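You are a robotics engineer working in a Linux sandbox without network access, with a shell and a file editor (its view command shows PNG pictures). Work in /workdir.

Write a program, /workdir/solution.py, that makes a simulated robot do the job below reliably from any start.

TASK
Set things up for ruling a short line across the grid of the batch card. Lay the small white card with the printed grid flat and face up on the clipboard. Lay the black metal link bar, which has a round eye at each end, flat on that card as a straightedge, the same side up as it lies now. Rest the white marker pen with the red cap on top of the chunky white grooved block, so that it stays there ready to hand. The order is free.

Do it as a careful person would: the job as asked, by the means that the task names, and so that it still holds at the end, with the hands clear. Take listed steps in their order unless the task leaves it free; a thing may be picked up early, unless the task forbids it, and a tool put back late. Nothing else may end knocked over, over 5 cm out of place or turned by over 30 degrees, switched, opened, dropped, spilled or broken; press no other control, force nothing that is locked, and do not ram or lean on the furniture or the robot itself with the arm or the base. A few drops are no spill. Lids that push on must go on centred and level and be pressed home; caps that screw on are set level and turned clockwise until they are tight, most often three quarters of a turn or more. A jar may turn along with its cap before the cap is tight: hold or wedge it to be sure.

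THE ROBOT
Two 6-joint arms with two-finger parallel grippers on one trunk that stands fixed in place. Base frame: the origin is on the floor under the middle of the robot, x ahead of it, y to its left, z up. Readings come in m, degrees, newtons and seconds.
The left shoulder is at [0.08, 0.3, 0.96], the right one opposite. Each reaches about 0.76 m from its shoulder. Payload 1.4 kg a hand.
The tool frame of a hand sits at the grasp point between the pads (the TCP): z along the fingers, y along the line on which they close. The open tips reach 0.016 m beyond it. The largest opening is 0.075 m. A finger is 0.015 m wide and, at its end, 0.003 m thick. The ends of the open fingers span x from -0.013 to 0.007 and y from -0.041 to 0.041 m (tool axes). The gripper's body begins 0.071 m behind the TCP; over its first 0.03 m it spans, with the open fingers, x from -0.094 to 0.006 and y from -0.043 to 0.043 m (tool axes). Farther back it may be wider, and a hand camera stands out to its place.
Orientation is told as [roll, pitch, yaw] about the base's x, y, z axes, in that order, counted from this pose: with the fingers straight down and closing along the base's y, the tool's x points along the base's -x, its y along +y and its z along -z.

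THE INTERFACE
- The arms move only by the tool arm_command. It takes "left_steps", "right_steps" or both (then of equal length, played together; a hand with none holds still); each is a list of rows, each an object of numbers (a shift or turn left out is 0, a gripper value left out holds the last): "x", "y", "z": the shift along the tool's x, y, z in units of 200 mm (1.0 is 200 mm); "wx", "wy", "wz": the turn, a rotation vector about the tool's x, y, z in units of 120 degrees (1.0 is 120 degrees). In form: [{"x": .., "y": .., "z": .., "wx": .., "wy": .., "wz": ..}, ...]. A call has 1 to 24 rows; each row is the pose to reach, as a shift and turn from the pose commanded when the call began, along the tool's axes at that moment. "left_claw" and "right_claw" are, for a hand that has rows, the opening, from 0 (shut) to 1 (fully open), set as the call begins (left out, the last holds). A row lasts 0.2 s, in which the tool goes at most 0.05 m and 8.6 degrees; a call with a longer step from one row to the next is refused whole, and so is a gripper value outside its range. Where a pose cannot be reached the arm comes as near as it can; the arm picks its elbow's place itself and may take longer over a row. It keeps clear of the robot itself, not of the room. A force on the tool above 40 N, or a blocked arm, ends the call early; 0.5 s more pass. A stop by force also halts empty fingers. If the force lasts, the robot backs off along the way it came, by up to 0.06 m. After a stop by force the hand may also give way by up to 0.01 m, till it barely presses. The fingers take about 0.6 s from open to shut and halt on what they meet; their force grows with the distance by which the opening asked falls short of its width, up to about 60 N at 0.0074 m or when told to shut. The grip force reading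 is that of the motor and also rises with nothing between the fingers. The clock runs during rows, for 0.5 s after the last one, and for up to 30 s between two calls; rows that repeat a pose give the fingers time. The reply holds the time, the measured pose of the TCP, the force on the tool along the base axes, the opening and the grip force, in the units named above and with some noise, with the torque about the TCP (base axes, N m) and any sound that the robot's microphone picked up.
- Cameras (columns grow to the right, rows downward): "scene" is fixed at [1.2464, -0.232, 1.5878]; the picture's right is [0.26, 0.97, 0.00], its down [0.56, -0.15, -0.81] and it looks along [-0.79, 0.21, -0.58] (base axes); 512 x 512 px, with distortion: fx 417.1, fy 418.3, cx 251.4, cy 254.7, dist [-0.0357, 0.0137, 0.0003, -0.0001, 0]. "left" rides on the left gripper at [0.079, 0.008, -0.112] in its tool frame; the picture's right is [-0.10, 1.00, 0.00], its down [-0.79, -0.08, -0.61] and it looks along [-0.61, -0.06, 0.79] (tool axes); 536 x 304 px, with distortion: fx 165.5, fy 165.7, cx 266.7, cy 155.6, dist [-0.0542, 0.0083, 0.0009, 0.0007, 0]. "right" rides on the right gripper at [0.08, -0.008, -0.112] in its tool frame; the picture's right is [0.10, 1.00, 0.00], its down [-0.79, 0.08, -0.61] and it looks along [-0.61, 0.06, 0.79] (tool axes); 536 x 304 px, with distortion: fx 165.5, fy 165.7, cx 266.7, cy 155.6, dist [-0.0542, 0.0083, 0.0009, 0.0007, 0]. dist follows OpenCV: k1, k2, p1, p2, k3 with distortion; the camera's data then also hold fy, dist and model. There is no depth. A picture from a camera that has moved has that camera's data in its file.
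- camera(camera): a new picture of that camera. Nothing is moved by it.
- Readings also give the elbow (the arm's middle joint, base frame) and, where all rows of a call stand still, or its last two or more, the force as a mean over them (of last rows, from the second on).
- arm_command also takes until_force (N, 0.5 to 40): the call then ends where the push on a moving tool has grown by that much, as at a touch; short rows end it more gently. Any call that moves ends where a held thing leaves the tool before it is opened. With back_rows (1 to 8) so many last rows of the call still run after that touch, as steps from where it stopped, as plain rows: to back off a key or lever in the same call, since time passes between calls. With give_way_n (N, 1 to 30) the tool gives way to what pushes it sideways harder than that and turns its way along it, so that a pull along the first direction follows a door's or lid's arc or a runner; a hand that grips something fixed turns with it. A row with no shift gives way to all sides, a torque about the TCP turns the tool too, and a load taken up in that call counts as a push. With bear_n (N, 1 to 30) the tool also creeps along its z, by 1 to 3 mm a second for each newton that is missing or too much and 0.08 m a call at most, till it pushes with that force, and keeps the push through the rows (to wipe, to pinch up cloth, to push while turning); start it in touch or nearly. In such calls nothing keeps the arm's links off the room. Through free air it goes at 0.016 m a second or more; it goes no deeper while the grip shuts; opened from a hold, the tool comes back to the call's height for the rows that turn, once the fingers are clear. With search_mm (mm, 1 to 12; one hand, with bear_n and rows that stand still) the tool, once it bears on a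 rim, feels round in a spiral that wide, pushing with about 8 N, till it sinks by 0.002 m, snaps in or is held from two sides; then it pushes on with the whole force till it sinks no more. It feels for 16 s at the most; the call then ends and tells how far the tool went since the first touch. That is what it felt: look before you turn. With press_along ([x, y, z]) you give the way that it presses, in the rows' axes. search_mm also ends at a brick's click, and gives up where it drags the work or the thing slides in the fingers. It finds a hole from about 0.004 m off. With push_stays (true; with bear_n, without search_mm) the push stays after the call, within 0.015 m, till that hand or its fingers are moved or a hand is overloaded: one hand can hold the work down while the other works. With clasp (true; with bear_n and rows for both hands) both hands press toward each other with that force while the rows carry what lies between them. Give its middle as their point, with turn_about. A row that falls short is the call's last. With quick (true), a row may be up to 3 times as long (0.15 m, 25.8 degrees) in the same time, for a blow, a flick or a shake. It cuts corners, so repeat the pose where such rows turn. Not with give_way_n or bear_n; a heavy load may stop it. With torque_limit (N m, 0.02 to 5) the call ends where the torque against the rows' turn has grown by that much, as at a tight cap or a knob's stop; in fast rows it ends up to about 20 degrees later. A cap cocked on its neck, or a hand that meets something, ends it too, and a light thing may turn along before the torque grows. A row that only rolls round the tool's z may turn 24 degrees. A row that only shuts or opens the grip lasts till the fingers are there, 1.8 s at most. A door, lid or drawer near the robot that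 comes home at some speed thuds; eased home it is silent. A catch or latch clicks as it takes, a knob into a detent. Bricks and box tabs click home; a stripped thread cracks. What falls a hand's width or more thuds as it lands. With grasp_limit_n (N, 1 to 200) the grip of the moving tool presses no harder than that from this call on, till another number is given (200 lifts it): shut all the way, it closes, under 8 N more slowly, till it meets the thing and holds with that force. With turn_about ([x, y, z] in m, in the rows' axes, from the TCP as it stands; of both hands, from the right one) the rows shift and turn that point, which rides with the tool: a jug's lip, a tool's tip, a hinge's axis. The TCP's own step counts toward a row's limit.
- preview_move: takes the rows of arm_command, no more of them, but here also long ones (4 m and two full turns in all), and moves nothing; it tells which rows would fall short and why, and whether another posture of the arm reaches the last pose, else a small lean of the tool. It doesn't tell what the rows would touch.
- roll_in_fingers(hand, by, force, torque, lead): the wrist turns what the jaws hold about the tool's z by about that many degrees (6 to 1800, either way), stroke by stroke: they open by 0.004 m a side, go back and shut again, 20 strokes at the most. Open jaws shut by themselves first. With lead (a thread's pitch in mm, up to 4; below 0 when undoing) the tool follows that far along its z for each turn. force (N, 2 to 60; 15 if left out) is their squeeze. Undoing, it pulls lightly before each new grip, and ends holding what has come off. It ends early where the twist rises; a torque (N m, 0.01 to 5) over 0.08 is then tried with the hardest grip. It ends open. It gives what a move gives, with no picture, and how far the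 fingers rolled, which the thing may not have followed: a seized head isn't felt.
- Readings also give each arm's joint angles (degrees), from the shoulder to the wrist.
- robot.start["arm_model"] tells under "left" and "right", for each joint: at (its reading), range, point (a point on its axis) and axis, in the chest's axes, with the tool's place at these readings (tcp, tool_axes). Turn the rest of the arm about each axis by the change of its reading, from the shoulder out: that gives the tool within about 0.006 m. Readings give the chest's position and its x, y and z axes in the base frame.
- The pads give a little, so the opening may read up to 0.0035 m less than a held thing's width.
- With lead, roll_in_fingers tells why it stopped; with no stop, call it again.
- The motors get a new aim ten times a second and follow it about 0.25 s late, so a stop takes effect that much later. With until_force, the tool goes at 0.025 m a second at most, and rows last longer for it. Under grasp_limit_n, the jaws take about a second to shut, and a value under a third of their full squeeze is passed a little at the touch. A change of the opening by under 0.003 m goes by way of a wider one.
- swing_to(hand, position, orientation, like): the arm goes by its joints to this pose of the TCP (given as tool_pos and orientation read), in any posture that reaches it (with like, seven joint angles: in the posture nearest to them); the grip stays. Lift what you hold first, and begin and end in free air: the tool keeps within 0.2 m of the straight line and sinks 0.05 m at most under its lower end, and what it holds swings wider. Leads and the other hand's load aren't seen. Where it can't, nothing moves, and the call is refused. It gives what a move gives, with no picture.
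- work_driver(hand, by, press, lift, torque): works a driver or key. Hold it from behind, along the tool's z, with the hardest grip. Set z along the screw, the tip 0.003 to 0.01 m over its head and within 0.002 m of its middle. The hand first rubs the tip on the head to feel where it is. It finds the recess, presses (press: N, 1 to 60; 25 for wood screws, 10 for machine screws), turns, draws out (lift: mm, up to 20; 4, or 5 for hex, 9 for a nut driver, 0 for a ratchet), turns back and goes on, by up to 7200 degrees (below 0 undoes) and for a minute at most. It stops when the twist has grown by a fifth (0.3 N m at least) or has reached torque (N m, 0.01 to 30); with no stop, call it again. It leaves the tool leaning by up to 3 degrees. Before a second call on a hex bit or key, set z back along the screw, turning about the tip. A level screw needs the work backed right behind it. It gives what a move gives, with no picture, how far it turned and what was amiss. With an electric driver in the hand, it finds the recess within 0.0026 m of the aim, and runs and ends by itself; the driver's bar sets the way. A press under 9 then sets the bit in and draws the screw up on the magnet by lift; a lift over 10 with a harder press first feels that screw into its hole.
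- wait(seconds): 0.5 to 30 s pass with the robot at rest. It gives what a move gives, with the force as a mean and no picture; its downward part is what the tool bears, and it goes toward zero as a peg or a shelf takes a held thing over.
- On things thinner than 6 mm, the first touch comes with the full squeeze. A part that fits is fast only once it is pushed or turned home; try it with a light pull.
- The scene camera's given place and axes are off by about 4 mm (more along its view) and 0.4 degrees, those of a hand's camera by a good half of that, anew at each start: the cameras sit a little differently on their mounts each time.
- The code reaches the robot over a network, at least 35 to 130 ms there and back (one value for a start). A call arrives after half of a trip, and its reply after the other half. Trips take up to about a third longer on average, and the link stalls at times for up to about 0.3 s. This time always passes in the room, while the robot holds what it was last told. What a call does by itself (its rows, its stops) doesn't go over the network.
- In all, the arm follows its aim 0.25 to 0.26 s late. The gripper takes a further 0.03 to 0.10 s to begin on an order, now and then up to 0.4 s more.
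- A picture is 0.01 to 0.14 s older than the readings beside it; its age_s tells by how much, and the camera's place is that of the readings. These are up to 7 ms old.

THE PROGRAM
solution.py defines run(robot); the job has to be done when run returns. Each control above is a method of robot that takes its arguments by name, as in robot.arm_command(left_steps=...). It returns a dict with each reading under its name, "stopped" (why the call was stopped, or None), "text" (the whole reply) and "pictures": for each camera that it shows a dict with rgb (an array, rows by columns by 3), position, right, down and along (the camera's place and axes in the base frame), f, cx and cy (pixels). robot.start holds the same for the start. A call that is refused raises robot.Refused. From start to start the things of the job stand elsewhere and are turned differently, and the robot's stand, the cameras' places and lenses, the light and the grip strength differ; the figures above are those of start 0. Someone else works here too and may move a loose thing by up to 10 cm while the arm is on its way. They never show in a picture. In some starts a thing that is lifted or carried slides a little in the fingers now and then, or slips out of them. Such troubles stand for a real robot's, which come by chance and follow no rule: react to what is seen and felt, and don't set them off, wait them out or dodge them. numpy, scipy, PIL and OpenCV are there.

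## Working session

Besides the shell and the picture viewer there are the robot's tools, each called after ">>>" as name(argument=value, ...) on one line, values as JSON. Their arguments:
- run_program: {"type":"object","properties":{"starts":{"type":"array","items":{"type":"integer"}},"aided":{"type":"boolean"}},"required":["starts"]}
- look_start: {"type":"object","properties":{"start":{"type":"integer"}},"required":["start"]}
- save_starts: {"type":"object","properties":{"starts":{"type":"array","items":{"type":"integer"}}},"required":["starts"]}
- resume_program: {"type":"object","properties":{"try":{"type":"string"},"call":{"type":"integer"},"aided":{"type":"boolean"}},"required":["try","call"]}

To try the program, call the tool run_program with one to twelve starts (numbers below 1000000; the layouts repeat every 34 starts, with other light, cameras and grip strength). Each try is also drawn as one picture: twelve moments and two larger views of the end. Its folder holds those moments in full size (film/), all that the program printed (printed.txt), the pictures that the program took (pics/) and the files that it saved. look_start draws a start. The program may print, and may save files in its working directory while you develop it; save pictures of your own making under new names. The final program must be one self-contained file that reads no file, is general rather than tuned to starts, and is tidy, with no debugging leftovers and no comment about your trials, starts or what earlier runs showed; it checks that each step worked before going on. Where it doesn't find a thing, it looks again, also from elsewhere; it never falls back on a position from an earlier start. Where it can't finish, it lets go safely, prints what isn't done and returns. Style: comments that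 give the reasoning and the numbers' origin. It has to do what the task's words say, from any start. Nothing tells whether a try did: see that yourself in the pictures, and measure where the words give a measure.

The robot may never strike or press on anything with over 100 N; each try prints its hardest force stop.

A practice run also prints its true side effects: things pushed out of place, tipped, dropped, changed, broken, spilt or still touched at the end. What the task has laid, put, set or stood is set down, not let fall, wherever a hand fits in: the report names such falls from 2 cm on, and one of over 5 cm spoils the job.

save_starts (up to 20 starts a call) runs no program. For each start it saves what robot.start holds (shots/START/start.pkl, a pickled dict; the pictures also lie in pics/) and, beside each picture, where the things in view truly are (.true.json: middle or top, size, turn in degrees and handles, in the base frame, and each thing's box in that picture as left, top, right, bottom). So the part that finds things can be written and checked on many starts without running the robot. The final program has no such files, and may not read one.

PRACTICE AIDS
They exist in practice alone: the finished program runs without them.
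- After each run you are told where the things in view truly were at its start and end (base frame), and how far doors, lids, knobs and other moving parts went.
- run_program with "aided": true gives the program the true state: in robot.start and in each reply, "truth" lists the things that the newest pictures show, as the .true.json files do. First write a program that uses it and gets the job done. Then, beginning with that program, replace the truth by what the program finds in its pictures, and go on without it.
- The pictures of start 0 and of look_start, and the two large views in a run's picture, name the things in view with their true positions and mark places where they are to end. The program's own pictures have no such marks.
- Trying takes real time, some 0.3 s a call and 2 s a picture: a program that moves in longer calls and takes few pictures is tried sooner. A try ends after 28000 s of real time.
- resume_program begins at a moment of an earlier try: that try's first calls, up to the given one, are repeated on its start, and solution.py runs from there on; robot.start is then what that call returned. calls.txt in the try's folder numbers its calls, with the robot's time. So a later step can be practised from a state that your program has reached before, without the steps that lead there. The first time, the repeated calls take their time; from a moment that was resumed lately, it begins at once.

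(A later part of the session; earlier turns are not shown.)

View /workdir/runs/010_start0/film.png

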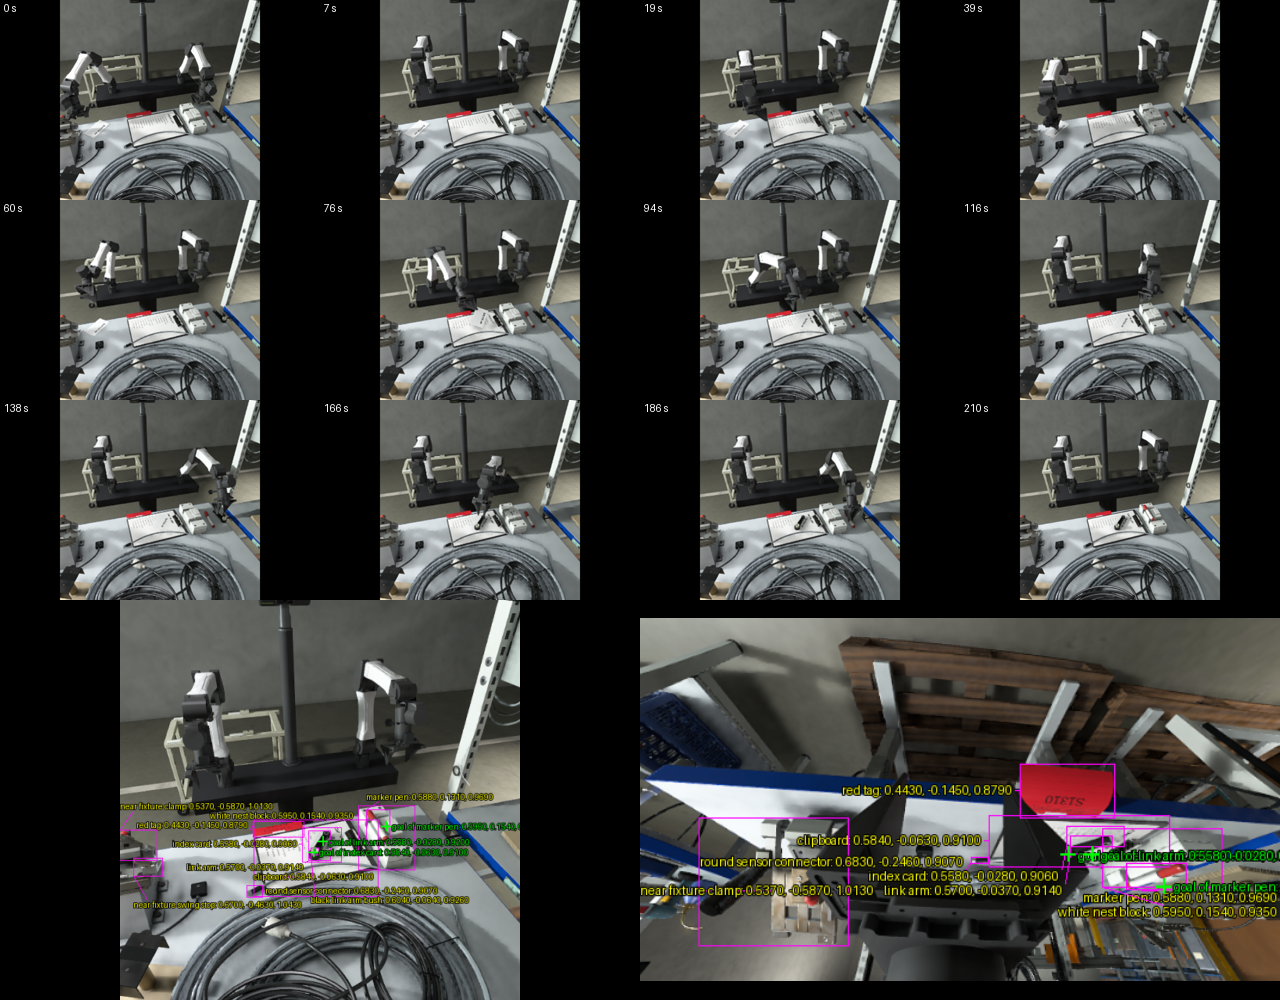

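```bash
cd /workdir && cut -c1-170 runs/010_start0/out.txt
```

```text
  [1] 2s survey/move n8 [ 300.5  330.3 1009.8] lead [-0.5 -0.3  0.2] 0.4 F [3 0 3] w 75.3 0.1 
  [2] 5s survey/move n11 [ 302.5 -332.4 1009.6] lead [-2.5  2.4  0.4] 0.5 F [ 4 -2  4] w 75.1 0.1 
  [3] look scene fit 0.00 [0. 0. 0. 0. 0. 0.]
      spot block ok 0.81 [588.5 155.  900. ] -0 err [-6.5  1. ] 0 tilt 0 z 0.935
      spot clipboard ok 0.83 [578.  -66.5 900. ] 2 err [-8.  -3.5] -0 tilt 0 z 0.91
  [4] look scene fit 0.61 [-1.2  0.2  1.2  0.  -0.1 -0. ]
      spot card ok 0.77 [ 505.5 -400.6  900. ] -42 err [-6.5  2.4] 0 tilt 0 z 0.901
      spot link ok 0.80 [599.5 344.4 900. ] 5 err [-5.5  1.4] 1 tilt 0 z 0.907
      spot marker ok 0.82 [606.  267.4 900. ] 172 err [-9.   1.4] -1 tilt 0 z 0.909
  [5] 13s look_at/travel/move n17 [ 494.4 -244.2 1002.8] lead [ 1.   1.7 -2.8] 0.5 F [-5 -2 -2] w 75.1 0.1 
  [6] look right fit 0.59 [-2.  -0.3 -1.5  0.1 -0.2  0. ]
  [7] 19s look_at/travel/move n18 [ 555.8 -240.6  996. ] lead [-0.2 -2.   4. ] 0.9 F [5 0 2] w 75.1 0.0 
  [8] look right fit 0.55 [-1.5  0.3 -0.1 -0.1  0.1 -0. ]
  [10] 28s look_at/travel/move n33 [ 554.7 -264.1 1003.1] lead [ 0.7  1.6 -3.1] 0.6 F [-6  0 -3] w 75.1 0.1 
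  [11] look right fit 0.64 [-2.1  0.6  0.  -0.   0.1  0. ]
  [12] 34s look_at/travel/move n20 [ 487.5 -380.6  994.1] lead [-2.   0.   5.9] 0.8 F [-4  0 -3] w 75.1 0.0 
  [13] look right fit 0.73 [ 0.5  0.8 -0.3 -0.  -0.2  0.1]
      spot card ok 0.98 [ 512.  -400.1  900. ] -42 err [0.  2.9] 0 tilt 0 z 0.901
  [14] 36s slide_card/travel/move n5 [ 515.1 -392.4  951.9] lead [ 1.3 -1.2 -4.3] 0.3 F [-6  2 -2] w 2.3 0.0 
  [15] look right fit 0.72 [ 0.1  0.6 -0.8  0.  -0.3  0.1]
      spot card ok 0.83 [ 511.5 -400.1  900. ] -42 err [-0.5  2.9] 0 tilt 0 z 0.901
  [16] 38s lay_card/slide_card/touch_down n4 [ 517.7 -394.4  921.7] lead [-0.4 -0.4 -4. ] 0.5 F [-1  1  0] w 2.3 0.1 
  [17] 39s lay_card/slide_card/touch_down n1 [ 517.4 -394.1  920.1] lead [-1.1 -0.3 -7.4] 0.6 F [ 6 -2  4] w 2.3 0.1 
  [18] 40s lay_card/slide_card/touch_down n1 [ 517.3 -393.9  919.7] lead [ -1.8  -0.2 -12. ] 1.1 F [ 7 -1  6] w 2.3 0.0 
  [19] 41s lay_card/slide_card/touch_down n1 [ 517.2 -393.6  919.3] lead [ -2.6  -0.4 -16.7] 1.8 F [ 6 -1  8] w 2.3 0.0 
  [20] 42s lay_card/slide_card n2 [ 515.1 -394.3  919.3] lead [-16.8   0.5 -16.8] 4.5 F [5 0 7] w 2.3 0.0 
  [21] look right fit 0.69 [ 1.4  1.  -0.5  0.  -0.3  0.1]
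      spot card ok 0.75 [ 512.5 -398.6  900. ] -41 err [0.5 4.4] 1 tilt 0 z 0.901
  [22] 44s lay_card/slide_card n3 [ 508.5 -394.1  920.2] lead [-24.4   1.3 -17. ] 6.3 F [6 1 5] w 1.8 0.0 
  [23] look right fit 0.69 [ 1.7  1.  -0.1  0.  -0.2  0. ]
      TRUE card=[0.505, -0.404, 0.901] y-42.0 t0
      spot card ok 0.75 [ 506.  -399.6  900. ] -41 err [1.  4.4] 1 tilt 0 z 0.901
  [24] 45s lay_card/slide_card n2 [ 500.  -393.2  920.4] lead [-24.7   0.6 -16.8] 6.5 F [ 8 -2  6] w 1.8 0.2 
  [25] look right fit 0.68 [ 1.9  0.8 -0.1  0.  -0.2  0. ]
      TRUE card=[0.497, -0.403, 0.901] y-42.0 t0
      spot card ok 0.75 [ 497.5 -399.1  900. ] -41 err [0.5 3.9] 1 tilt 0 z 0.901
  [26] 48s lay_card/slide_card/ease_off n3 [ 501.9 -392.6  921.6] lead [-1.2 -0.6 -0.9] 0.4 F [ 9 -2  2] w 1.8 0.0 
  [27] 49s lay_card/slide_card/move n3 [ 502.1 -392.1  958.5] lead [-0.1 -0.5  3.1] 0.4 F [-8  2 -5] w 2.2 0.1 
  [28] 51s look_at/travel/move n7 [ 475.3 -379.1 1000.4] lead [ 2.1  0.  -0.5] 0.3 F [-5  0 -4] w 74.7 0.0 
  [29] look right fit 0.71 [-0.3 -0.8 -0.9  0.  -0.2 -0.1]
      spot card ok 0.99 [ 498.5 -399.1  900. ] -41 err [1.5 3.9] 1 tilt 0 z 0.901
pinch 0.0 78.0 90.0 10.0 0.1 goal [552.7 -38.8 904. ] -31.0
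  [31] 61s carry_card/travel/move n27 [ 399.8 -388.   973.1] lead [-2.7  0.8 -4.9] 0.5 F [0 0 4] w 54.3 0.0 
  [32] look right fit 0.38 [-0.6 -0.6  1.5  0.2  0.   0. ]
  [33] 63s lay_card/carry_card/move n3 [ 399.5 -387.4  910.5] lead [-2.5  0.3 -2.1] 0.4 F [0 0 5] w 54.3 0.1 
  [34] look right fit 0.68 [-1.1 -0.5 -0.3  0.1  0.   0. ]
  [35] 64s carry_card/settle/nudge n1 [ 396.5 -386.8  905.7] lead [-1.9 -0.2  0.7] 0.4 F [ 1 -1  1] w 54.3 0.1 
  [36] 66s lay_card/carry_card/nudge n4 [ 427.4 -386.7  911.5] lead [ 2.7 -0.6 -2.6] 0.7 F [-3  0  2] w 54.3 0.1 
  [37] 66s carry_card/settle/nudge n1 [ 432.5 -388.2  911.4] lead [ 2.2  0.5 -2.5] 0.7 F [-3  1  2] w 54.3 0.0 
  [38] look right fit 0.53 [-0.9 -0.4 -0.3  0.1  0.   0. ]
  [39] 69s lay_card/carry_card/grip n4 [ 435.4 -388.8  921.3] lead [ -0.9   1.2 -12.7] 3.0 F [-2  1  2] w 1.0 59.5 
  [40] 71s lay_card/carry_card/move n7 [ 480.7 -388.2  971.4] lead [1.3 1.1 2. ] 0.1 F [-2  0 -2] w 1.0 60.3 
  [41] look right fit 0.48 [-0.3 -0.3  0.1  0.1  0.  -0.1]
      TRUE card=[0.544, -0.403, 0.956] y-43.0 t12
  [42] 76s carry_card/travel/move n20 [494.2 -39.1 971.2] lead [ 0.9  0.5 -0.1] 0.2 F [-3 -3  1] w 1.0 59.8 
  [43] look right fit 0.62 [ 0.7 -1.6 -1.8 -0.2 -0.   0. ]
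      TRUE card=[0.559, -0.039, 0.947] y-33.0 t18
  [44] 78s lay_card/carry_card/nudge n3 [498.6 -39.3 950.3] lead [-2.4  1.3 -4.5] 0.5 F [2 1 1] w 1.0 59.7 
  [45] 79s carry_card/settle/nudge n1 [494.8 -36.8 947.1] lead [-2.1 -0.5 -5.7] 0.4 F [ 1 -1  2] w 1.0 60.2 
  [46] look right fit 0.54 [ 1.1 -1.4 -1.8 -0.2  0.   0.1]
      TRUE card=[0.559, -0.033, 0.926] y-33.0 t18
  [47] 81s lay_card/carry_card/grip n4 [495.6 -37.1 946. ] lead [-2.  -0.4 -5.6] 0.3 F [0 0 2] w 12.2 0.3 
  [48] look right fit 0.54 [ 1.3 -1.2 -1.7 -0.3 -0.   0.1]
      TRUE card=[0.558, -0.033, 0.923] y-33.0 t15
  [49] 84s lay_card/carry_card/nudge n10 [501.7 -35.5 929.3] lead [ 1.  -1.8 -4.9] 1.2 F [-4 -1  0] w 30.3 0.0 
  [50] look right fit 0.61 [-0.1 -0.3 -0.1 -0.2 -0.1  0.2]
      TRUE card=[0.56, -0.027, 0.906] y-38.0 t0
  [51] 86s lay_card/carry_card/nudge n4 [473.9 -43.6 930.5] lead [-7.5 -1.9 -5.3] 1.6 F [5 2 0] w 30.2 0.1 
  [52] look right fit 0.57 [ 0.8 -1.7  0.8 -0.2 -0.1  0.1]
      TRUE clipboard=[0.584, -0.063, 0.91] y2.0 t0
      TRUE card=[0.558, -0.028, 0.906] y-38.0 t0
  [53] 88s lay_card/carry_card/move n2 [476.8 -47.1 973.7] lead [-1.6  1.4  8.1] 0.8 F [-3 -2 -3] w 30.3 0.0 
  [54] 94s look_at/travel/move n24 [ 512.6  -38.1 1004.9] lead [ 0.1 -0.7 -4.9] 0.8 F [-3  0 -1] w 75.3 0.1 
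  [55] look right fit 0.65 [-1.1 -0.1 -1.1 -0.1 -0.2  0.3]
      spot card ok 0.83 [562.2 -23.8 904. ] -37 err [4.2 4.2] 1 tilt 0 z 0.906
  [56] 99s travel/move n21 [ 301.2 -329.3 1010. ] lead [-1.2 -0.7  0.1] 0.1 F [3 0 2] w 75.3 0.1 
  [57] 104s look_at/travel/move n17 [ 479.4  184.  1002.6] lead [ 1.4 -1.7 -2.6] 0.3 F [-6  2 -3] w 75.3 0.1 
  [58] look left fit 0.63 [-0.   0.3  0.1 -0.   0.  -0. ]
  [59] 109s look_at/travel/move n18 [500.7 162.8 993.2] lead [ 0.  -0.6  6.9] 1.2 F [ 5 -1  1] w 75.3 0.0 
  [60] look left fit 0.53 [-1.   0.9  0.4 -0.   0.1 -0.1]
  [62] 118s look_at/travel/move n32 [499.2 161.3 994.8] lead [1.6 1.  5.3] 1.1 F [ 5 -2  2] w 75.3 0.1 
  [63] look left fit 0.57 [ 0.3 -1.1 -0.1  0.1  0.1 -0.2]
  [64] 124s look_at/travel/move n20 [522.7  -1.  995.8] lead [-0.5 -2.8  4.3] 0.8 F [ 5 -3  3] w 75.3 0.0 
  [65] look left fit 0.54 [-0.7  0.2 -2.1  0.   0.1 -0. ]
      spot card ok 0.86 [561.7 -25.3 904. ] -38 err [3.7 2.7] 0 tilt 0 z 0.906
  [66] 128s look_at/travel/move n16 [559.6 342.  992.2] lead [-0.1  2.4  7.8] 1.2 F [ 7 -1  2] w 75.3 0.1 
  [67] look left fit 0.55 [ 1.2 -0.6  0.9 -0.3 -0.1 -0.1]
      spot link ok 0.87 [603.  348.4 900. ] 4 err [-2.   5.4] 0 tilt 0 z 0.907
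  [68] 131s look_at/travel/move n5 [563.6 266.6 997.5] lead [2.4 0.7 2.4] 0.3 F [-6  0 -3] w 75.3 0.1 
  [69] look left fit 0.52 [ 0.4  0.8  0.6 -0.1 -0.2  0. ]
      spot marker ok 0.87 [622.5 269.4 900. ] 172 err [7.5 3.4] -1 tilt 0 z 0.909
  [70] 134s look_at/travel/move n6 [ 561.9  347.1 1000.3] lead [ 1.1  1.3 -0.3] 0.2 F [-5 -1 -2] w 75.3 0.1 
  [71] look left fit 0.57 [ 1.2 -0.5  1.1 -0.2 -0.1 -0.1]
      spot link ok 0.88 [603.5 348.4 900. ] 4 err [-1.5  5.4] 0 tilt 0 z 0.907
pick link 0.1 final_places [-1.9  0.  17.1] 0.0 36.0
  [72] 138s pick_up/travel/move n9 [600.3 348.8 950.5] lead [ 1.3 -0.6  6.6] 1.2 F [5 0 1] w 52.0 0.1 
  [73] look left fit 0.58 [-0.1  0.1 -3.4  0.4 -0.1 -0.1]
      spot link ok 0.76 [594.5 349.4 900. ] 4 err [-10.5   6.4] 0 tilt 0 z 0.907
  [74] 140s pick_up/settle/nudge n1 [593.1 348.9 943.9] lead [ 0.9 -0.2  6.3] 1.1 F [13  2  2] w 52.0 0.0 
  [75] 142s lay_rod/pick_up/touch_down n5 [593.  349.6 914.8] lead [ 0.7 -0.5  2.1] 0.7 F [10  1  3] w 52.0 0.1 
  [76] 142s lay_rod/pick_up/touch_down n1 [593.1 349.5 914.1] lead [ 0.4 -0.5 -2.2] 0.7 F [8 0 3] w 52.0 0.1 
  [77] 143s lay_rod/pick_up/touch_down n1 [592.8 349.5 913.8] lead [ 0.4 -0.7 -6.9] 0.4 F [5 0 4] w 52.0 0.0 
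  [78] 144s lay_rod/pick_up/touch_down n1 [592.5 349.4 913.4] lead [  0.6  -0.7 -11.5] 0.4 F [4 0 6] w 52.0 0.0 
  [79] 145s lay_rod/pick_up/touch_down n1 [592.9 348.3 913.1] lead [  0.3   0.3 -16.2] 0.7 F [6 0 6] w 51.8 0.0 
  [80] look left fit 0.42 [-0.1  0.7 -2.6  0.3 -0.1 -0. ]
  [81] 148s lay_rod/pick_up/grip n4 [594.9 353.9 913.4] lead [ -1.7  -4.2 -16.4] 1.8 F [-2  0  4] w 19.5 28.3 
  [82] 150s lay_rod/pick_up/move n5 [599.5 353.  957.3] lead [ 2.1 -4.8 -0.2] 0.7 F [-8  0 -3] w 19.5 28.6 
  [83] 155s set_down/travel/move n18 [550.4 -16.  949.9] lead [ 3.  -3.8  2.8] 1.4 F [-7  4 -3] w 18.3 28.2 
  [84] look left fit 0.51 [-0.6 -0.5 -2.   0.1 -0.1  0. ]
      TRUE link=[0.559, -0.028, 0.933] y-38.0 t7
      spot card ok 0.73 [560.7 -25.3 904. ] -38 err [2.7 2.7] -0 tilt 0 z 0.906
  [85] 157s set_down/settle/nudge n2 [562.1 -25.7 934. ] lead [ 0.2 -2.2  6.4] 1.1 F [ 8 -5  0] w 18.3 28.0 
  [86] 158s set_down/settle/nudge n1 [560.3 -25.3 931.3] lead [-0.8 -1.1  9.1] 1.0 F [13 -9  3] w 18.3 27.7 
  [87] 159s lay_rod/set_down/touch_down n3 [562.3 -25.9 928.8] lead [-3.7  0.7 -6.3] 1.4 F [ 6 -4  3] w 18.3 27.3 
  [88] 160s lay_rod/set_down/touch_down n1 [562.  -26.4 927. ] lead [-5.   2.2 -9.6] 1.9 F [ 9 -6  5] w 18.3 27.5 
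  [89] 161s lay_rod/set_down/touch_down n1 [561.6 -26.8 926.8] lead [ -5.9   3.7 -14.4] 2.5 F [12 -8  5] w 18.3 27.7 
  [90] 162s lay_rod/set_down/ease_off n2 [560.  -25.  927.5] lead [ 1.5 -1.8 -0.7] 0.5 F [-5  4 -2] w 18.3 27.3 
  [91] look left fit 0.44 [-0.3 -0.3 -1.8  0.1 -0.1 -0. ]
      TRUE link=[0.57, -0.038, 0.915] y-38.0 t1
  [92] 164s lay_rod/set_down/grip n4 [560.4 -25.  927.2] lead [ 1.3 -1.7 -0.9] 0.5 F [0 1 0] w 31.4 0.1 
  [93] look left fit 0.45 [-0.4 -0.2 -1.6  0.  -0.1 -0. ]
      TRUE link=[0.57, -0.037, 0.914] y-38.0 t0
  [94] 166s lay_rod/set_down/nudge n6 [553.2 -19.9 965.1] lead [-1.8 -0.3 11.3] 0.9 F [ 4 -2  0] w 31.4 0.0 
  [95] 168s look_at/travel/move n5 [524.   -5.2 996.6] lead [-3.2 -0.1  3.5] 0.3 F [ 6 -4  2] w 74.8 0.0 
  [96] look left fit 0.55 [-0.7 -0.1 -0.3 -0.   0.   0. ]
      spot link ok 0.88 [573.2 -35.3 905.5] -38 err [3.2 1.7] 0 tilt 0 z 0.914
  [97] 172s look_at/travel/move n13 [581.5 267.  991.1] lead [0.9 2.4 9. ] 1.2 F [12 -2  4] w 74.8 0.1 
  [98] look left fit 0.52 [ 0.1 -1.1  1.7 -0.2 -0.1 -0. ]
      spot marker ok 0.87 [622.5 269.4 900. ] 172 err [7.5 3.4] -1 tilt 0 z 0.909
pick marker 0.1 final_places [ 5.9 -0.  17.1] 0.0 36.0
  [99] 176s pick_up/travel/move n7 [615.2 268.8 955.2] lead [1.5 1.3 1.9] 0.8 F [-3 -1 -1] w 53.9 0.0 
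  [100] look left fit 0.50 [ 1.6 -0.7  0.8 -0.3  0.   0. ]
      spot marker ok 0.80 [623.5 268.9 900. ] 173 err [8.5 2.9] -0 tilt 0 z 0.909
  [101] 178s pick_up/settle/nudge n2 [620.1 268.7 948.8] lead [-0.7  2.3 -4.9] 0.2 F [ 9 -1  3] w 53.9 0.1 
  [102] 178s pick_up/settle/nudge n1 [617.8 269.7 942.2] lead [-0.8  2.2  1.9] 0.8 F [ 4 -1  1] w 53.9 0.1 
  [103] 180s lay_rod/pick_up/touch_down n4 [617.1 270.1 918.5] lead [-0.1  1.6 -1.3] 0.8 F [ 9 -1  4] w 54.0 0.0 
  [104] 181s lay_rod/pick_up/touch_down n1 [617. 270. 918.] lead [ 0.3  1.5 -5.9] 0.5 F [ 8 -2  6] w 54.0 0.1 
  [105] 182s lay_rod/pick_up/touch_down n1 [616.8 270.3 917.5] lead [  0.9   1.  -10.4] 0.4 F [ 7 -1  8] w 54.0 0.2 
  [106] 182s lay_rod/pick_up/touch_down n1 [616.7 270.3 917.2] lead [  1.3   0.7 -15.1] 0.2 F [ 5 -1  9] w 54.0 0.2 
  [107] look left fit 0.46 [ 1.1  0.2  0.7 -0.1  0.  -0. ]
  [108] 186s lay_rod/pick_up/grip n4 [621.8 271.1 917.5] lead [ -4.    1.  -15.7] 1.8 F [3 0 6] w 15.8 27.6 
  [109] 188s lay_rod/pick_up/move n5 [616.6 270.6 959.9] lead [ 0.1 -0.5 -2.9] 0.5 F [-9  0 -3] w 15.8 27.1 
  [110] 190s set_down/travel/move n10 [ 588.4  136.5 1010.1] lead [ 1.   0.2 -5. ] 0.3 F [ 5 -3  4] w 15.8 27.3 
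  [111] look left fit 0.57 [-0.3 -0.4  0.8 -0.1  0.   0. ]
      TRUE marker=[0.582, 0.133, 1.001] y180.0 t1
      spot block NO 0.60 [570.7 197.1 900. ] -104 err [-24.3  43.1] -104 tilt 0 z 0.935
  [112] 193s set_down/settle/nudge n3 [590.9 135.8 980.7] lead [-0.6  0.9  4.3] 0.4 F [ 7 -3  3] w 15.8 27.6 
  [113] 193s set_down/settle/nudge n1 [588.4 136.3 987.6] lead [0.4 1.2 6.8] 0.7 F [-3  2 -3] w 15.8 27.4 
  [114] 195s lay_rod/set_down/touch_down n3 [592.8 134.3 979.6] lead [-2.8  3.5 -4.6] 1.1 F [13 -5  5] w 15.8 27.8 
  [115] 196s lay_rod/set_down/touch_down n1 [592.8 135.3 979.6] lead [-4.4  3.7 -9.7] 2.0 F [ 8 -3  5] w 15.8 27.3 
  [116] 196s lay_rod/set_down/touch_down n1 [592.7 135.6 979.5] lead [ -5.8   4.  -14.7] 2.7 F [ 6 -3  7] w 15.8 27.5 
  [117] 197s lay_rod/set_down/ease_off n2 [592.7 135.1 980.3] lead [ 0.   0.5 -0.8] 0.1 F [ 2 -1  0] w 15.8 26.7 
  [118] look left fit 0.50 [-0.  -1.5  1.2 -0.1  0.2  0.1]
      TRUE marker=[0.587, 0.131, 0.97] y180.0 t2
  [119] 200s lay_rod/set_down/grip n4 [592.6 133.1 980.7] lead [ 0.2  0.9 -0.8] 0.1 F [ 0  0 -1] w 27.6 0.1 
  [120] look left fit 0.51 [ 0.1 -1.3  1.4 -0.1  0.3  0.1]
      TRUE marker=[0.588, 0.131, 0.969] y180.0 t0
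  [121] 202s lay_rod/set_down/nudge n6 [ 584.4  137.5 1036. ] lead [ 0.8 -0.3 -6.1] 0.9 F [-8  2 -5] w 27.6 0.0 
  [122] 204s look_at/travel/move n6 [ 576.1  154.4 1023.6] lead [-0.9  2.2  6.5] 0.5 F [-8  0 -4] w 74.9 0.0 
  [123] look left fit 0.61 [-0.2 -1.8  1.3  0.1  0.  -0. ]
      spot marker ok 0.81 [600.3 132.1 958. ] -180 err [12.3  1.1] 0 tilt 0 z 0.969
  [124] 210s travel/move n22 [ 303.5  328.9 1010.1] lead [-3.5  1.2 -0.1] 0.2 F [5 0 3] w 74.9 0.0 
```

>>> run_program(starts=[1,2,3,4,5,6,7,8], aided=true)

```text
start 1: the program ran to its end; ended at 203 s after 128 calls; force stops 0; side effects: none; picture: runs/011_start1/film.png
truly, at the start (base frame, m): index card middle [0.591, -0.263, 0.901], turned -143.0 degrees; clipboard middle [0.636, 0.037, 0.91], turned 2.0 degrees; link arm middle [0.666, 0.434, 0.907], turned 12.0 degrees; marker pen middle [0.57, 0.341, 0.909], turned -4.0 degrees; white nest block middle [0.645, 0.254, 0.935], turned 0.0 degrees; red tag middle [0.493, -0.045, 0.879], turned 0.0 degrees; near fixture clamp middle [0.587, -0.487, 1.013], turned to 31.0 degrees (shut 0.0, open 95.0); black link arm bush middle [0.708, 0.443, 0.92], slid to 0.0 (shut 0.0, open 0.01); near fixture swing stop middle [0.72, -0.363, 1.043], turned to -90.0 degrees (shut -90.0, open 0.0); round sensor connector middle [0.735, -0.145, 0.907], turned 9.0 degrees; sensor lead middle [0.781, -0.45, 0.931]; thin grey lead middle [0.794, 0.165, 0.906]
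truly, at the end (base frame, m): index card middle [0.599, 0.058, 0.906], turned -51.0 degrees; clipboard middle [0.632, 0.035, 0.91], turned 1.0 degrees; link arm middle [0.604, 0.061, 0.914], turned -50.0 degrees; marker pen middle [0.638, 0.233, 0.969], turned 0.0 degrees; white nest block middle [0.645, 0.255, 0.935], turned 0.0 degrees; near fixture clamp middle [0.587, -0.487, 1.013], turned to 31.0 degrees (shut 0.0, open 95.0); red tag middle [0.493, -0.045, 0.879], turned 0.0 degrees; near fixture swing stop middle [0.72, -0.363, 1.043], turned to -90.0 degrees (shut -90.0, open 0.0); black link arm bush middle [0.631, 0.028, 0.927], slid to 0.0 (shut 0.0, open 0.01)
truly, parts that move: near fixture clamp turns from 0 (shut) to 95 (open) degrees: 31 at the start, 31 to 31 on the way, 31 at the end; black link arm bush slides from 0 (shut) to 10 (open) mm: 0 at the start, 0 to 0 on the way, 0 at the end; near fixture swing stop turns from -90 (shut) to 0 (open) degrees: -90 at the start, -90 to -90 on the way, -90 at the end

start 2: the program ran to its end; ended at 264 s after 175 calls; force stops 0; side effects: none; picture: runs/011_start2/film.png
truly, at the start (base frame, m): index card middle [0.606, -0.314, 0.901], turned 168.0 degrees; clipboard middle [0.636, -0.013, 0.91], turned 2.0 degrees; link arm middle [0.732, 0.357, 0.907], turned -155.0 degrees; marker pen middle [0.563, 0.312, 0.909], turned -176.0 degrees; white nest block middle [0.645, 0.204, 0.935], turned 0.0 degrees; red tag middle [0.493, -0.095, 0.879], turned 0.0 degrees; black link arm bush middle [0.693, 0.339, 0.92], slid to 0.0 (shut 0.0, open 0.01); near fixture clamp middle [0.587, -0.537, 1.013], turned to 31.0 degrees (shut 0.0, open 95.0); round sensor connector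 middle [0.735, -0.195, 0.907], turned 9.0 degrees; near fixture swing stop middle [0.72, -0.413, 1.043], turned to -90.0 degrees (shut -90.0, open 0.0); thin grey lead middle [0.794, 0.115, 0.906]; sensor lead middle [0.781, -0.5, 0.931]
truly, at the end (base frame, m): index card middle [0.609, 0.01, 0.906], turned 158.0 degrees; clipboard middle [0.632, -0.015, 0.91], turned 2.0 degrees; link arm middle [0.732, 0.357, 0.907], turned -155.0 degrees; marker pen middle [0.63, 0.182, 0.969], turned 180.0 degrees; white nest block middle [0.645, 0.204, 0.935], turned 0.0 degrees; black link arm bush middle [0.693, 0.339, 0.92], slid to 0.0 (shut 0.0, open 0.01); thin grey lead middle [0.792, 0.111, 0.906]; red tag middle [0.493, -0.095, 0.879], turned 0.0 degrees; second plywood jig middle [0.849, 0.67, 0.961], turned 0.0 degrees; near fixture clamp middle [0.587, -0.537, 1.013], turned to 31.0 degrees (shut 0.0, open 95.0); cabinet cable middle [0.645, 0.724, 1.068]; second sensor bracket middle [0.805, 0.729, 1.003], turned 0.0 degrees; near fixture swing stop middle [0.72, -0.413, 1.043], turned to -90.0 degrees (shut -90.0, open 0.0)
truly, parts that move: black link arm bush slides from 0 (shut) to 10 (open) mm: 0 at the start, 0 to 0 on the way, 0 at the end; near fixture clamp turns from 0 (shut) to 95 (open) degrees: 31 at the start, 31 to 31 on the way, 31 at the end; near fixture swing stop turns from -90 (shut) to 0 (open) degrees: -90 at the start, -90 to -90 on the way, -90 at the end
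s.py", line 46, in main
    try: G['real_run'](r)
         ~~~~~~~~~~~~~^^^
  File "all.py", line 1235, in run
    lay_rod(left, name)
    ~~~~~~~^^^^^^^^^^^^
  File "all.py", line 1221, in lay_rod
    raise NotDone(f"the {name} is not in its place")
<run_path>.NotDone: the link is not in its place

start 3: the program ran to its end; ended at 307 s after 158 calls; force stops 0; side effects: none; picture: runs/011_start3/film.png
truly, at the start (base frame, m): index card middle [0.521, -0.278, 0.901], turned -53.0 degrees; clipboard middle [0.555, 0.046, 0.91], turned 179.0 degrees; link arm middle [0.627, 0.421, 0.907], turned 175.0 degrees; marker pen middle [0.507, 0.397, 0.909], turned -88.0 degrees; white nest block middle [0.542, 0.268, 0.935], turned -180.0 degrees; near fixture clamp middle [0.537, -0.487, 1.013], turned to 31.0 degrees (shut 0.0, open 95.0); black link arm bush middle [0.584, 0.425, 0.92], slid to 0.0 (shut 0.0, open 0.01); red tag middle [0.443, -0.045, 0.879], turned 0.0 degrees; near fixture swing stop middle [0.67, -0.363, 1.043], turned to -90.0 degrees (shut -90.0, open 0.0); sensor lead middle [0.731, -0.45, 0.931]; purple nutrunner bit middle [0.496, -0.8, 0.889], turned to 0.0 degrees (shut 0.0, open 360.0)
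truly, at the end (base frame, m): index card middle [0.527, 0.085, 0.907], turned -31.0 degrees; clipboard middle [0.553, 0.045, 0.91], turned 179.0 degrees; link arm middle [0.705, 0.378, 0.907], turned 173.0 degrees; marker pen middle [0.537, 0.287, 0.969], turned -180.0 degrees; white nest block middle [0.542, 0.267, 0.935], turned -180.0 degrees; black link arm bush middle [0.662, 0.383, 0.92], slid to 0.0 (shut 0.0, open 0.01); thin grey lead middle [0.748, 0.16, 0.905]; near fixture clamp middle [0.537, -0.487, 1.013], turned to 31.0 degrees (shut 0.0, open 95.0); red tag middle [0.443, -0.045, 0.879], turned 0.0 degrees; second plywood jig middle [0.799, 0.72, 0.961], turned 0.0 degrees; near fixture swing stop middle [0.67, -0.363, 1.043], turned to -90.0 degrees (shut -90.0, open 0.0); second sensor bracket middle [0.755, 0.779, 1.003], turned 0.0 degrees; small cable coil middle [1.005, 0.098, 0.964], turned 0.0 degrees; cabinet cable middle [0.595, 0.774, 1.068]; round sensor connector middle [0.686, -0.156, 0.907], turned 2.0 degrees
truly, parts that move: near fixture clamp turns from 0 (shut) to 95 (open) degrees: 31 at the start, 31 to 31 on the way, 31 at the end; black link arm bush slides from 0 (shut) to 10 (open) mm: 0 at the start, 0 to 0 on the way, 0 at the end; near fixture swing stop turns from -90 (shut) to 0 (open) degrees: -90 at the start, -90 to -90 on the way, -90 at the end; purple nutrunner bit turns from 0 (shut) to 360 (open) degrees: 0 at the start, 0 to 0 on the way, 0 at the end
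s.py", line 46, in main
    try: G['real_run'](r)
         ~~~~~~~~~~~~~^^^
  File "all.py", line 1235, in run
    lay_rod(left, name)
    ~~~~~~~^^^^^^^^^^^^
  File "all.py", line 1221, in lay_rod
    raise NotDone(f"the {name} is not in its place")
<run_path>.NotDone: the link is not in its place

start 4: the program ran to its end; ended at 226 s after 149 calls; force stops 0; side effects: none; picture: runs/011_start4/film.png
truly, at the start (base frame, m): index card middle [0.51, -0.315, 0.901], turned 5.0 degrees; clipboard middle [0.586, -0.012, 0.91], turned 2.0 degrees; link arm middle [0.557, 0.365, 0.907], turned 0.0 degrees; marker pen middle [0.517, 0.317, 0.909], turned -1.0 degrees; white nest block middle [0.559, 0.217, 0.935], turned 176.0 degrees; near fixture clamp middle [0.537, -0.537, 1.013], turned to 31.0 degrees (shut 0.0, open 95.0); black link arm bush middle [0.6, 0.365, 0.92], slid to 0.0 (shut 0.0, open 0.01); red tag middle [0.443, -0.095, 0.879], turned 0.0 degrees; near fixture swing stop middle [0.67, -0.413, 1.043], turned to -90.0 degrees (shut -90.0, open 0.0); sensor lead middle [0.731, -0.5, 0.931]
truly, at the end (base frame, m): index card middle [0.549, 0.012, 0.906], turned -27.0 degrees; clipboard middle [0.582, -0.012, 0.91], turned 2.0 degrees; link arm middle [0.557, 0.006, 0.914], turned -28.0 degrees; marker pen middle [0.555, 0.234, 0.969], turned -4.0 degrees; white nest block middle [0.559, 0.216, 0.935], turned 176.0 degrees; red tag middle [0.443, -0.095, 0.879], turned 0.0 degrees; near fixture clamp middle [0.537, -0.537, 1.013], turned to 31.0 degrees (shut 0.0, open 95.0); near fixture swing stop middle [0.67, -0.413, 1.043], turned to -90.0 degrees (shut -90.0, open 0.0); round sensor connector middle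 [0.676, -0.176, 0.911], turned 8.0 degrees; black link arm bush middle [0.595, -0.014, 0.926], slid to 0.0 (shut 0.0, open 0.01)
truly, parts that move: near fixture clamp turns from 0 (shut) to 95 (open) degrees: 31 at the start, 31 to 31 on the way, 31 at the end; black link arm bush slides from 0 (shut) to 10 (open) mm: 0 at the start, 0 to 0 on the way, 0 at the end; near fixture swing stop turns from -90 (shut) to 0 (open) degrees: -90 at the start, -90 to -90 on the way, -90 at the end

start 5: the program ran to its end; ended at 190 s after 120 calls; force stops 0; side effects: none; picture: runs/011_start5/film.png
truly, at the start (base frame, m): index card middle [0.515, -0.326, 0.901], turned -84.0 degrees; clipboard middle [0.561, -0.071, 0.91], turned -179.0 degrees; link arm middle [0.616, 0.334, 0.907], turned 5.0 degrees; marker pen middle [0.559, 0.255, 0.909], turned 1.0 degrees; white nest block middle [0.594, 0.166, 0.935], turned 172.0 degrees; near fixture clamp middle [0.537, -0.587, 1.013], turned to 31.0 degrees (shut 0.0, open 95.0); black link arm bush middle [0.659, 0.338, 0.92], slid to 0.0 (shut 0.0, open 0.01); near fixture swing stop middle [0.67, -0.463, 1.043], turned to -90.0 degrees (shut -90.0, open 0.0); red tag middle [0.443, -0.145, 0.879], turned 0.0 degrees; sensor lead middle [0.731, -0.55, 0.931]; round sensor connector middle [0.669, -0.253, 0.907], turned -2.0 degrees; thin grey lead middle [0.744, 0.063, 0.906]; purple nutrunner bit middle [0.496, -0.9, 0.889], turned to 0.0 degrees (shut 0.0, open 360.0)
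truly, at the end (base frame, m): index card middle [0.523, -0.038, 0.907], turned -32.0 degrees; clipboard middle [0.555, -0.077, 0.91], turned -177.0 degrees; link arm middle [0.539, -0.044, 0.915], turned -31.0 degrees; marker pen middle [0.589, 0.187, 0.969], turned -7.0 degrees; white nest block middle [0.594, 0.166, 0.935], turned 173.0 degrees; red tag middle [0.443, -0.145, 0.879], turned 0.0 degrees; near fixture clamp middle [0.537, -0.587, 1.013], turned to 31.0 degrees (shut 0.0, open 95.0); black link arm bush middle [0.576, -0.066, 0.927], slid to 0.0 (shut 0.0, open 0.01); round sensor connector middle [0.67, -0.255, 0.907], turned 1.0 degrees; near fixture swing stop middle [0.67, -0.463, 1.043], turned to -90.0 degrees (shut -90.0, open 0.0)
truly, parts that move: near fixture clamp turns from 0 (shut) to 95 (open) degrees: 31 at the start, 31 to 31 on the way, 31 at the end; black link arm bush slides from 0 (shut) to 10 (open) mm: 0 at the start, 0 to 0 on the way, 0 at the end; near fixture swing stop turns from -90 (shut) to 0 (open) degrees: -90 at the start, -90 to -90 on the way, -90 at the end; purple nutrunner bit turns from 0 (shut) to 360 (open) degrees: 0 at the start, 0 to 0 on the way, 0 at the end

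start 6: the program ran to its end; ended at 234 s after 149 calls; force stops 0; side effects: none; picture: runs/011_start6/film.png
truly, at the start (base frame, m): index card middle [0.557, -0.265, 0.901], turned 176.0 degrees; clipboard middle [0.585, -0.012, 0.91], turned 2.0 degrees; link arm middle [0.644, 0.381, 0.907], turned -2.0 degrees; marker pen middle [0.57, 0.3, 0.909], turned 0.0 degrees; white nest block middle [0.577, 0.224, 0.935], turned 173.0 degrees; red tag middle [0.443, -0.095, 0.879], turned 0.0 degrees; near fixture clamp middle [0.537, -0.537, 1.013], turned to 31.0 degrees (shut 0.0, open 95.0); round sensor connector middle [0.681, -0.176, 0.911], turned 7.0 degrees; black link arm bush middle [0.687, 0.38, 0.92], slid to 0.0 (shut 0.0, open 0.01); sensor lead middle [0.731, -0.5, 0.931]
truly, at the end (base frame, m): index card middle [0.549, 0.019, 0.906], turned 160.0 degrees; clipboard middle [0.582, -0.012, 0.91], turned 1.0 degrees; link arm middle [0.552, 0.017, 0.914], turned -19.0 degrees; marker pen middle [0.569, 0.242, 0.969], turned -7.0 degrees; white nest block middle [0.577, 0.223, 0.935], turned 173.0 degrees; red tag middle [0.443, -0.095, 0.879], turned 0.0 degrees; near fixture clamp middle [0.537, -0.537, 1.013], turned to 31.0 degrees (shut 0.0, open 95.0); near fixture swing stop middle [0.67, -0.413, 1.043], turned to -90.0 degrees (shut -90.0, open 0.0); round sensor connector middle [0.676, -0.177, 0.911], turned 7.0 degrees; black link arm bush middle [0.593, 0.003, 0.927], slid to 0.0 (shut 0.0, open 0.01)
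truly, parts that move: near fixture clamp turns from 0 (shut) to 95 (open) degrees: 31 at the start, 31 to 31 on the way, 31 at the end; black link arm bush slides from 0 (shut) to 10 (open) mm: 0 at the start, 0 to 0 on the way, 0 at the end; near fixture swing stop turns from -90 (shut) to 0 (open) degrees: -90 at the start, -90 to -90 on the way, -90 at the end

start 7: the program ran to its end; ended at 296 s after 172 calls; force stops 0; side effects: none; picture: runs/011_start7/film.png
truly, at the start (base frame, m): index card middle [0.567, -0.384, 0.901], turned -160.0 degrees; clipboard middle [0.615, -0.003, 0.91], turned 1.0 degrees; link arm middle [0.726, 0.373, 0.907], turned -175.0 degrees; marker pen middle [0.637, 0.313, 0.909], turned -179.0 degrees; white nest block middle [0.634, 0.239, 0.935], turned 5.0 degrees; near fixture clamp middle [0.587, -0.537, 1.013], turned to 31.0 degrees (shut 0.0, open 95.0); black link arm bush middle [0.683, 0.369, 0.92], slid to 0.0 (shut 0.0, open 0.01); near fixture swing stop middle [0.72, -0.413, 1.043], turned to -90.0 degrees (shut -90.0, open 0.0); red tag middle [0.493, -0.095, 0.879], turned 0.0 degrees; purple nutrunner bit middle [0.546, -0.85, 0.889], turned to 0.0 degrees (shut 0.0, open 360.0); sensor lead middle [0.781, -0.5, 0.931]; thin grey lead middle [0.791, 0.12, 0.906]
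truly, at the end (base frame, m): index card middle [0.586, 0.031, 0.907], turned 168.0 degrees; clipboard middle [0.614, -0.001, 0.91], turned 2.0 degrees; link arm middle [0.726, 0.373, 0.907], turned -175.0 degrees; marker pen middle [0.631, 0.213, 0.969], turned -174.0 degrees; white nest block middle [0.634, 0.236, 0.935], turned 6.0 degrees; black link arm bush middle [0.683, 0.369, 0.92], slid to 0.0 (shut 0.0, open 0.01); thin grey lead middle [0.789, 0.121, 0.906]; red tag middle [0.493, -0.095, 0.879], turned 0.0 degrees; second plywood jig middle [0.849, 0.67, 0.961], turned 0.0 degrees; near fixture clamp middle [0.587, -0.537, 1.013], turned to 31.0 degrees (shut 0.0, open 95.0); second sensor bracket middle [0.805, 0.729, 1.003], turned 0.0 degrees; near fixture swing stop middle [0.72, -0.413, 1.043], turned to -90.0 degrees (shut -90.0, open 0.0); round sensor connector middle [0.715, -0.19, 0.907], turned 1.0 degrees
truly, parts that move: near fixture clamp turns from 0 (shut) to 95 (open) degrees: 31 at the start, 31 to 31 on the way, 31 at the end; black link arm bush slides from 0 (shut) to 10 (open) mm: 0 at the start, 0 to 0 on the way, 0 at the end; near fixture swing stop turns from -90 (shut) to 0 (open) degrees: -90 at the start, -90 to -90 on the way, -90 at the end; purple nutrunner bit turns from 0 (shut) to 360 (open) degrees: 0 at the start, 0 to 0 on the way, 0 at the end
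s.py", line 46, in main
    try: G['real_run'](r)
         ~~~~~~~~~~~~~^^^
  File "all.py", line 1235, in run
    lay_rod(left, name)
    ~~~~~~~^^^^^^^^^^^^
  File "all.py", line 1221, in lay_rod
    raise NotDone(f"the {name} is not in its place")
<run_path>.NotDone: the link is not in its place

start 8: the program ran to its end; ended at 297 s after 179 calls; force stops 1, the hardest at 40 N; side effects: none; picture: runs/011_start8/film.png
truly, at the start (base frame, m): index card middle [0.575, -0.338, 0.901], turned 32.0 degrees; clipboard middle [0.636, -0.013, 0.91], turned 2.0 degrees; link arm middle [0.653, 0.348, 0.907], turned 5.0 degrees; marker pen middle [0.62, 0.3, 0.909], turned 0.0 degrees; white nest block middle [0.633, 0.212, 0.935], turned -2.0 degrees; near fixture clamp middle [0.587, -0.537, 1.013], turned to 31.0 degrees (shut 0.0, open 95.0); black link arm bush middle [0.696, 0.352, 0.92], slid to 0.0 (shut 0.0, open 0.01); near fixture swing stop middle [0.72, -0.413, 1.043], turned to -90.0 degrees (shut -90.0, open 0.0); red tag middle [0.493, -0.095, 0.879], turned 0.0 degrees; sensor lead middle [0.781, -0.5, 0.931]; thin grey lead middle [0.794, 0.127, 0.906]
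truly, at the end (base frame, m): index card middle [0.597, 0.02, 0.906], turned 3.0 degrees; clipboard middle [0.632, -0.016, 0.91], turned 3.0 degrees; link arm middle [0.653, 0.348, 0.907], turned 5.0 degrees; marker pen middle [0.517, 0.092, 0.915], turned -31.0 degrees; white nest block middle [0.633, 0.211, 0.935], turned -1.0 degrees; red tag middle [0.493, -0.095, 0.879], turned 0.0 degrees; thin grey lead middle [0.792, 0.124, 0.906]; black link arm bush middle [0.696, 0.352, 0.92], slid to 0.0 (shut 0.0, open 0.01); near fixture clamp middle [0.587, -0.537, 1.013], turned to 31.0 degrees (shut 0.0, open 95.0); round sensor connector middle [0.731, -0.183, 0.91], turned 8.0 degrees; near fixture swing stop middle [0.72, -0.413, 1.043], turned to -90.0 degrees (shut -90.0, open 0.0)
truly, parts that move: near fixture clamp turns from 0 (shut) to 95 (open) degrees: 31 at the start, 31 to 31 on the way, 31 at the end; black link arm bush slides from 0 (shut) to 10 (open) mm: 0 at the start, 0 to 0 on the way, 0 at the end; near fixture swing stop turns from -90 (shut) to 0 (open) degrees: -90 at the start, -90 to -90 on the way, -90 at the end
py", line 46, in main
    try: G['real_run'](r)
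         ~~~~~~~~~~~~~^^^
  File "all.py", line 1235, in run
    lay_rod(left, name)
    ~~~~~~~^^^^^^^^^^^^
  File "all.py", line 1221, in lay_rod
    raise NotDone(f"the {name} is not in its place")
<run_path>.NotDone: the marker is not in its place
```

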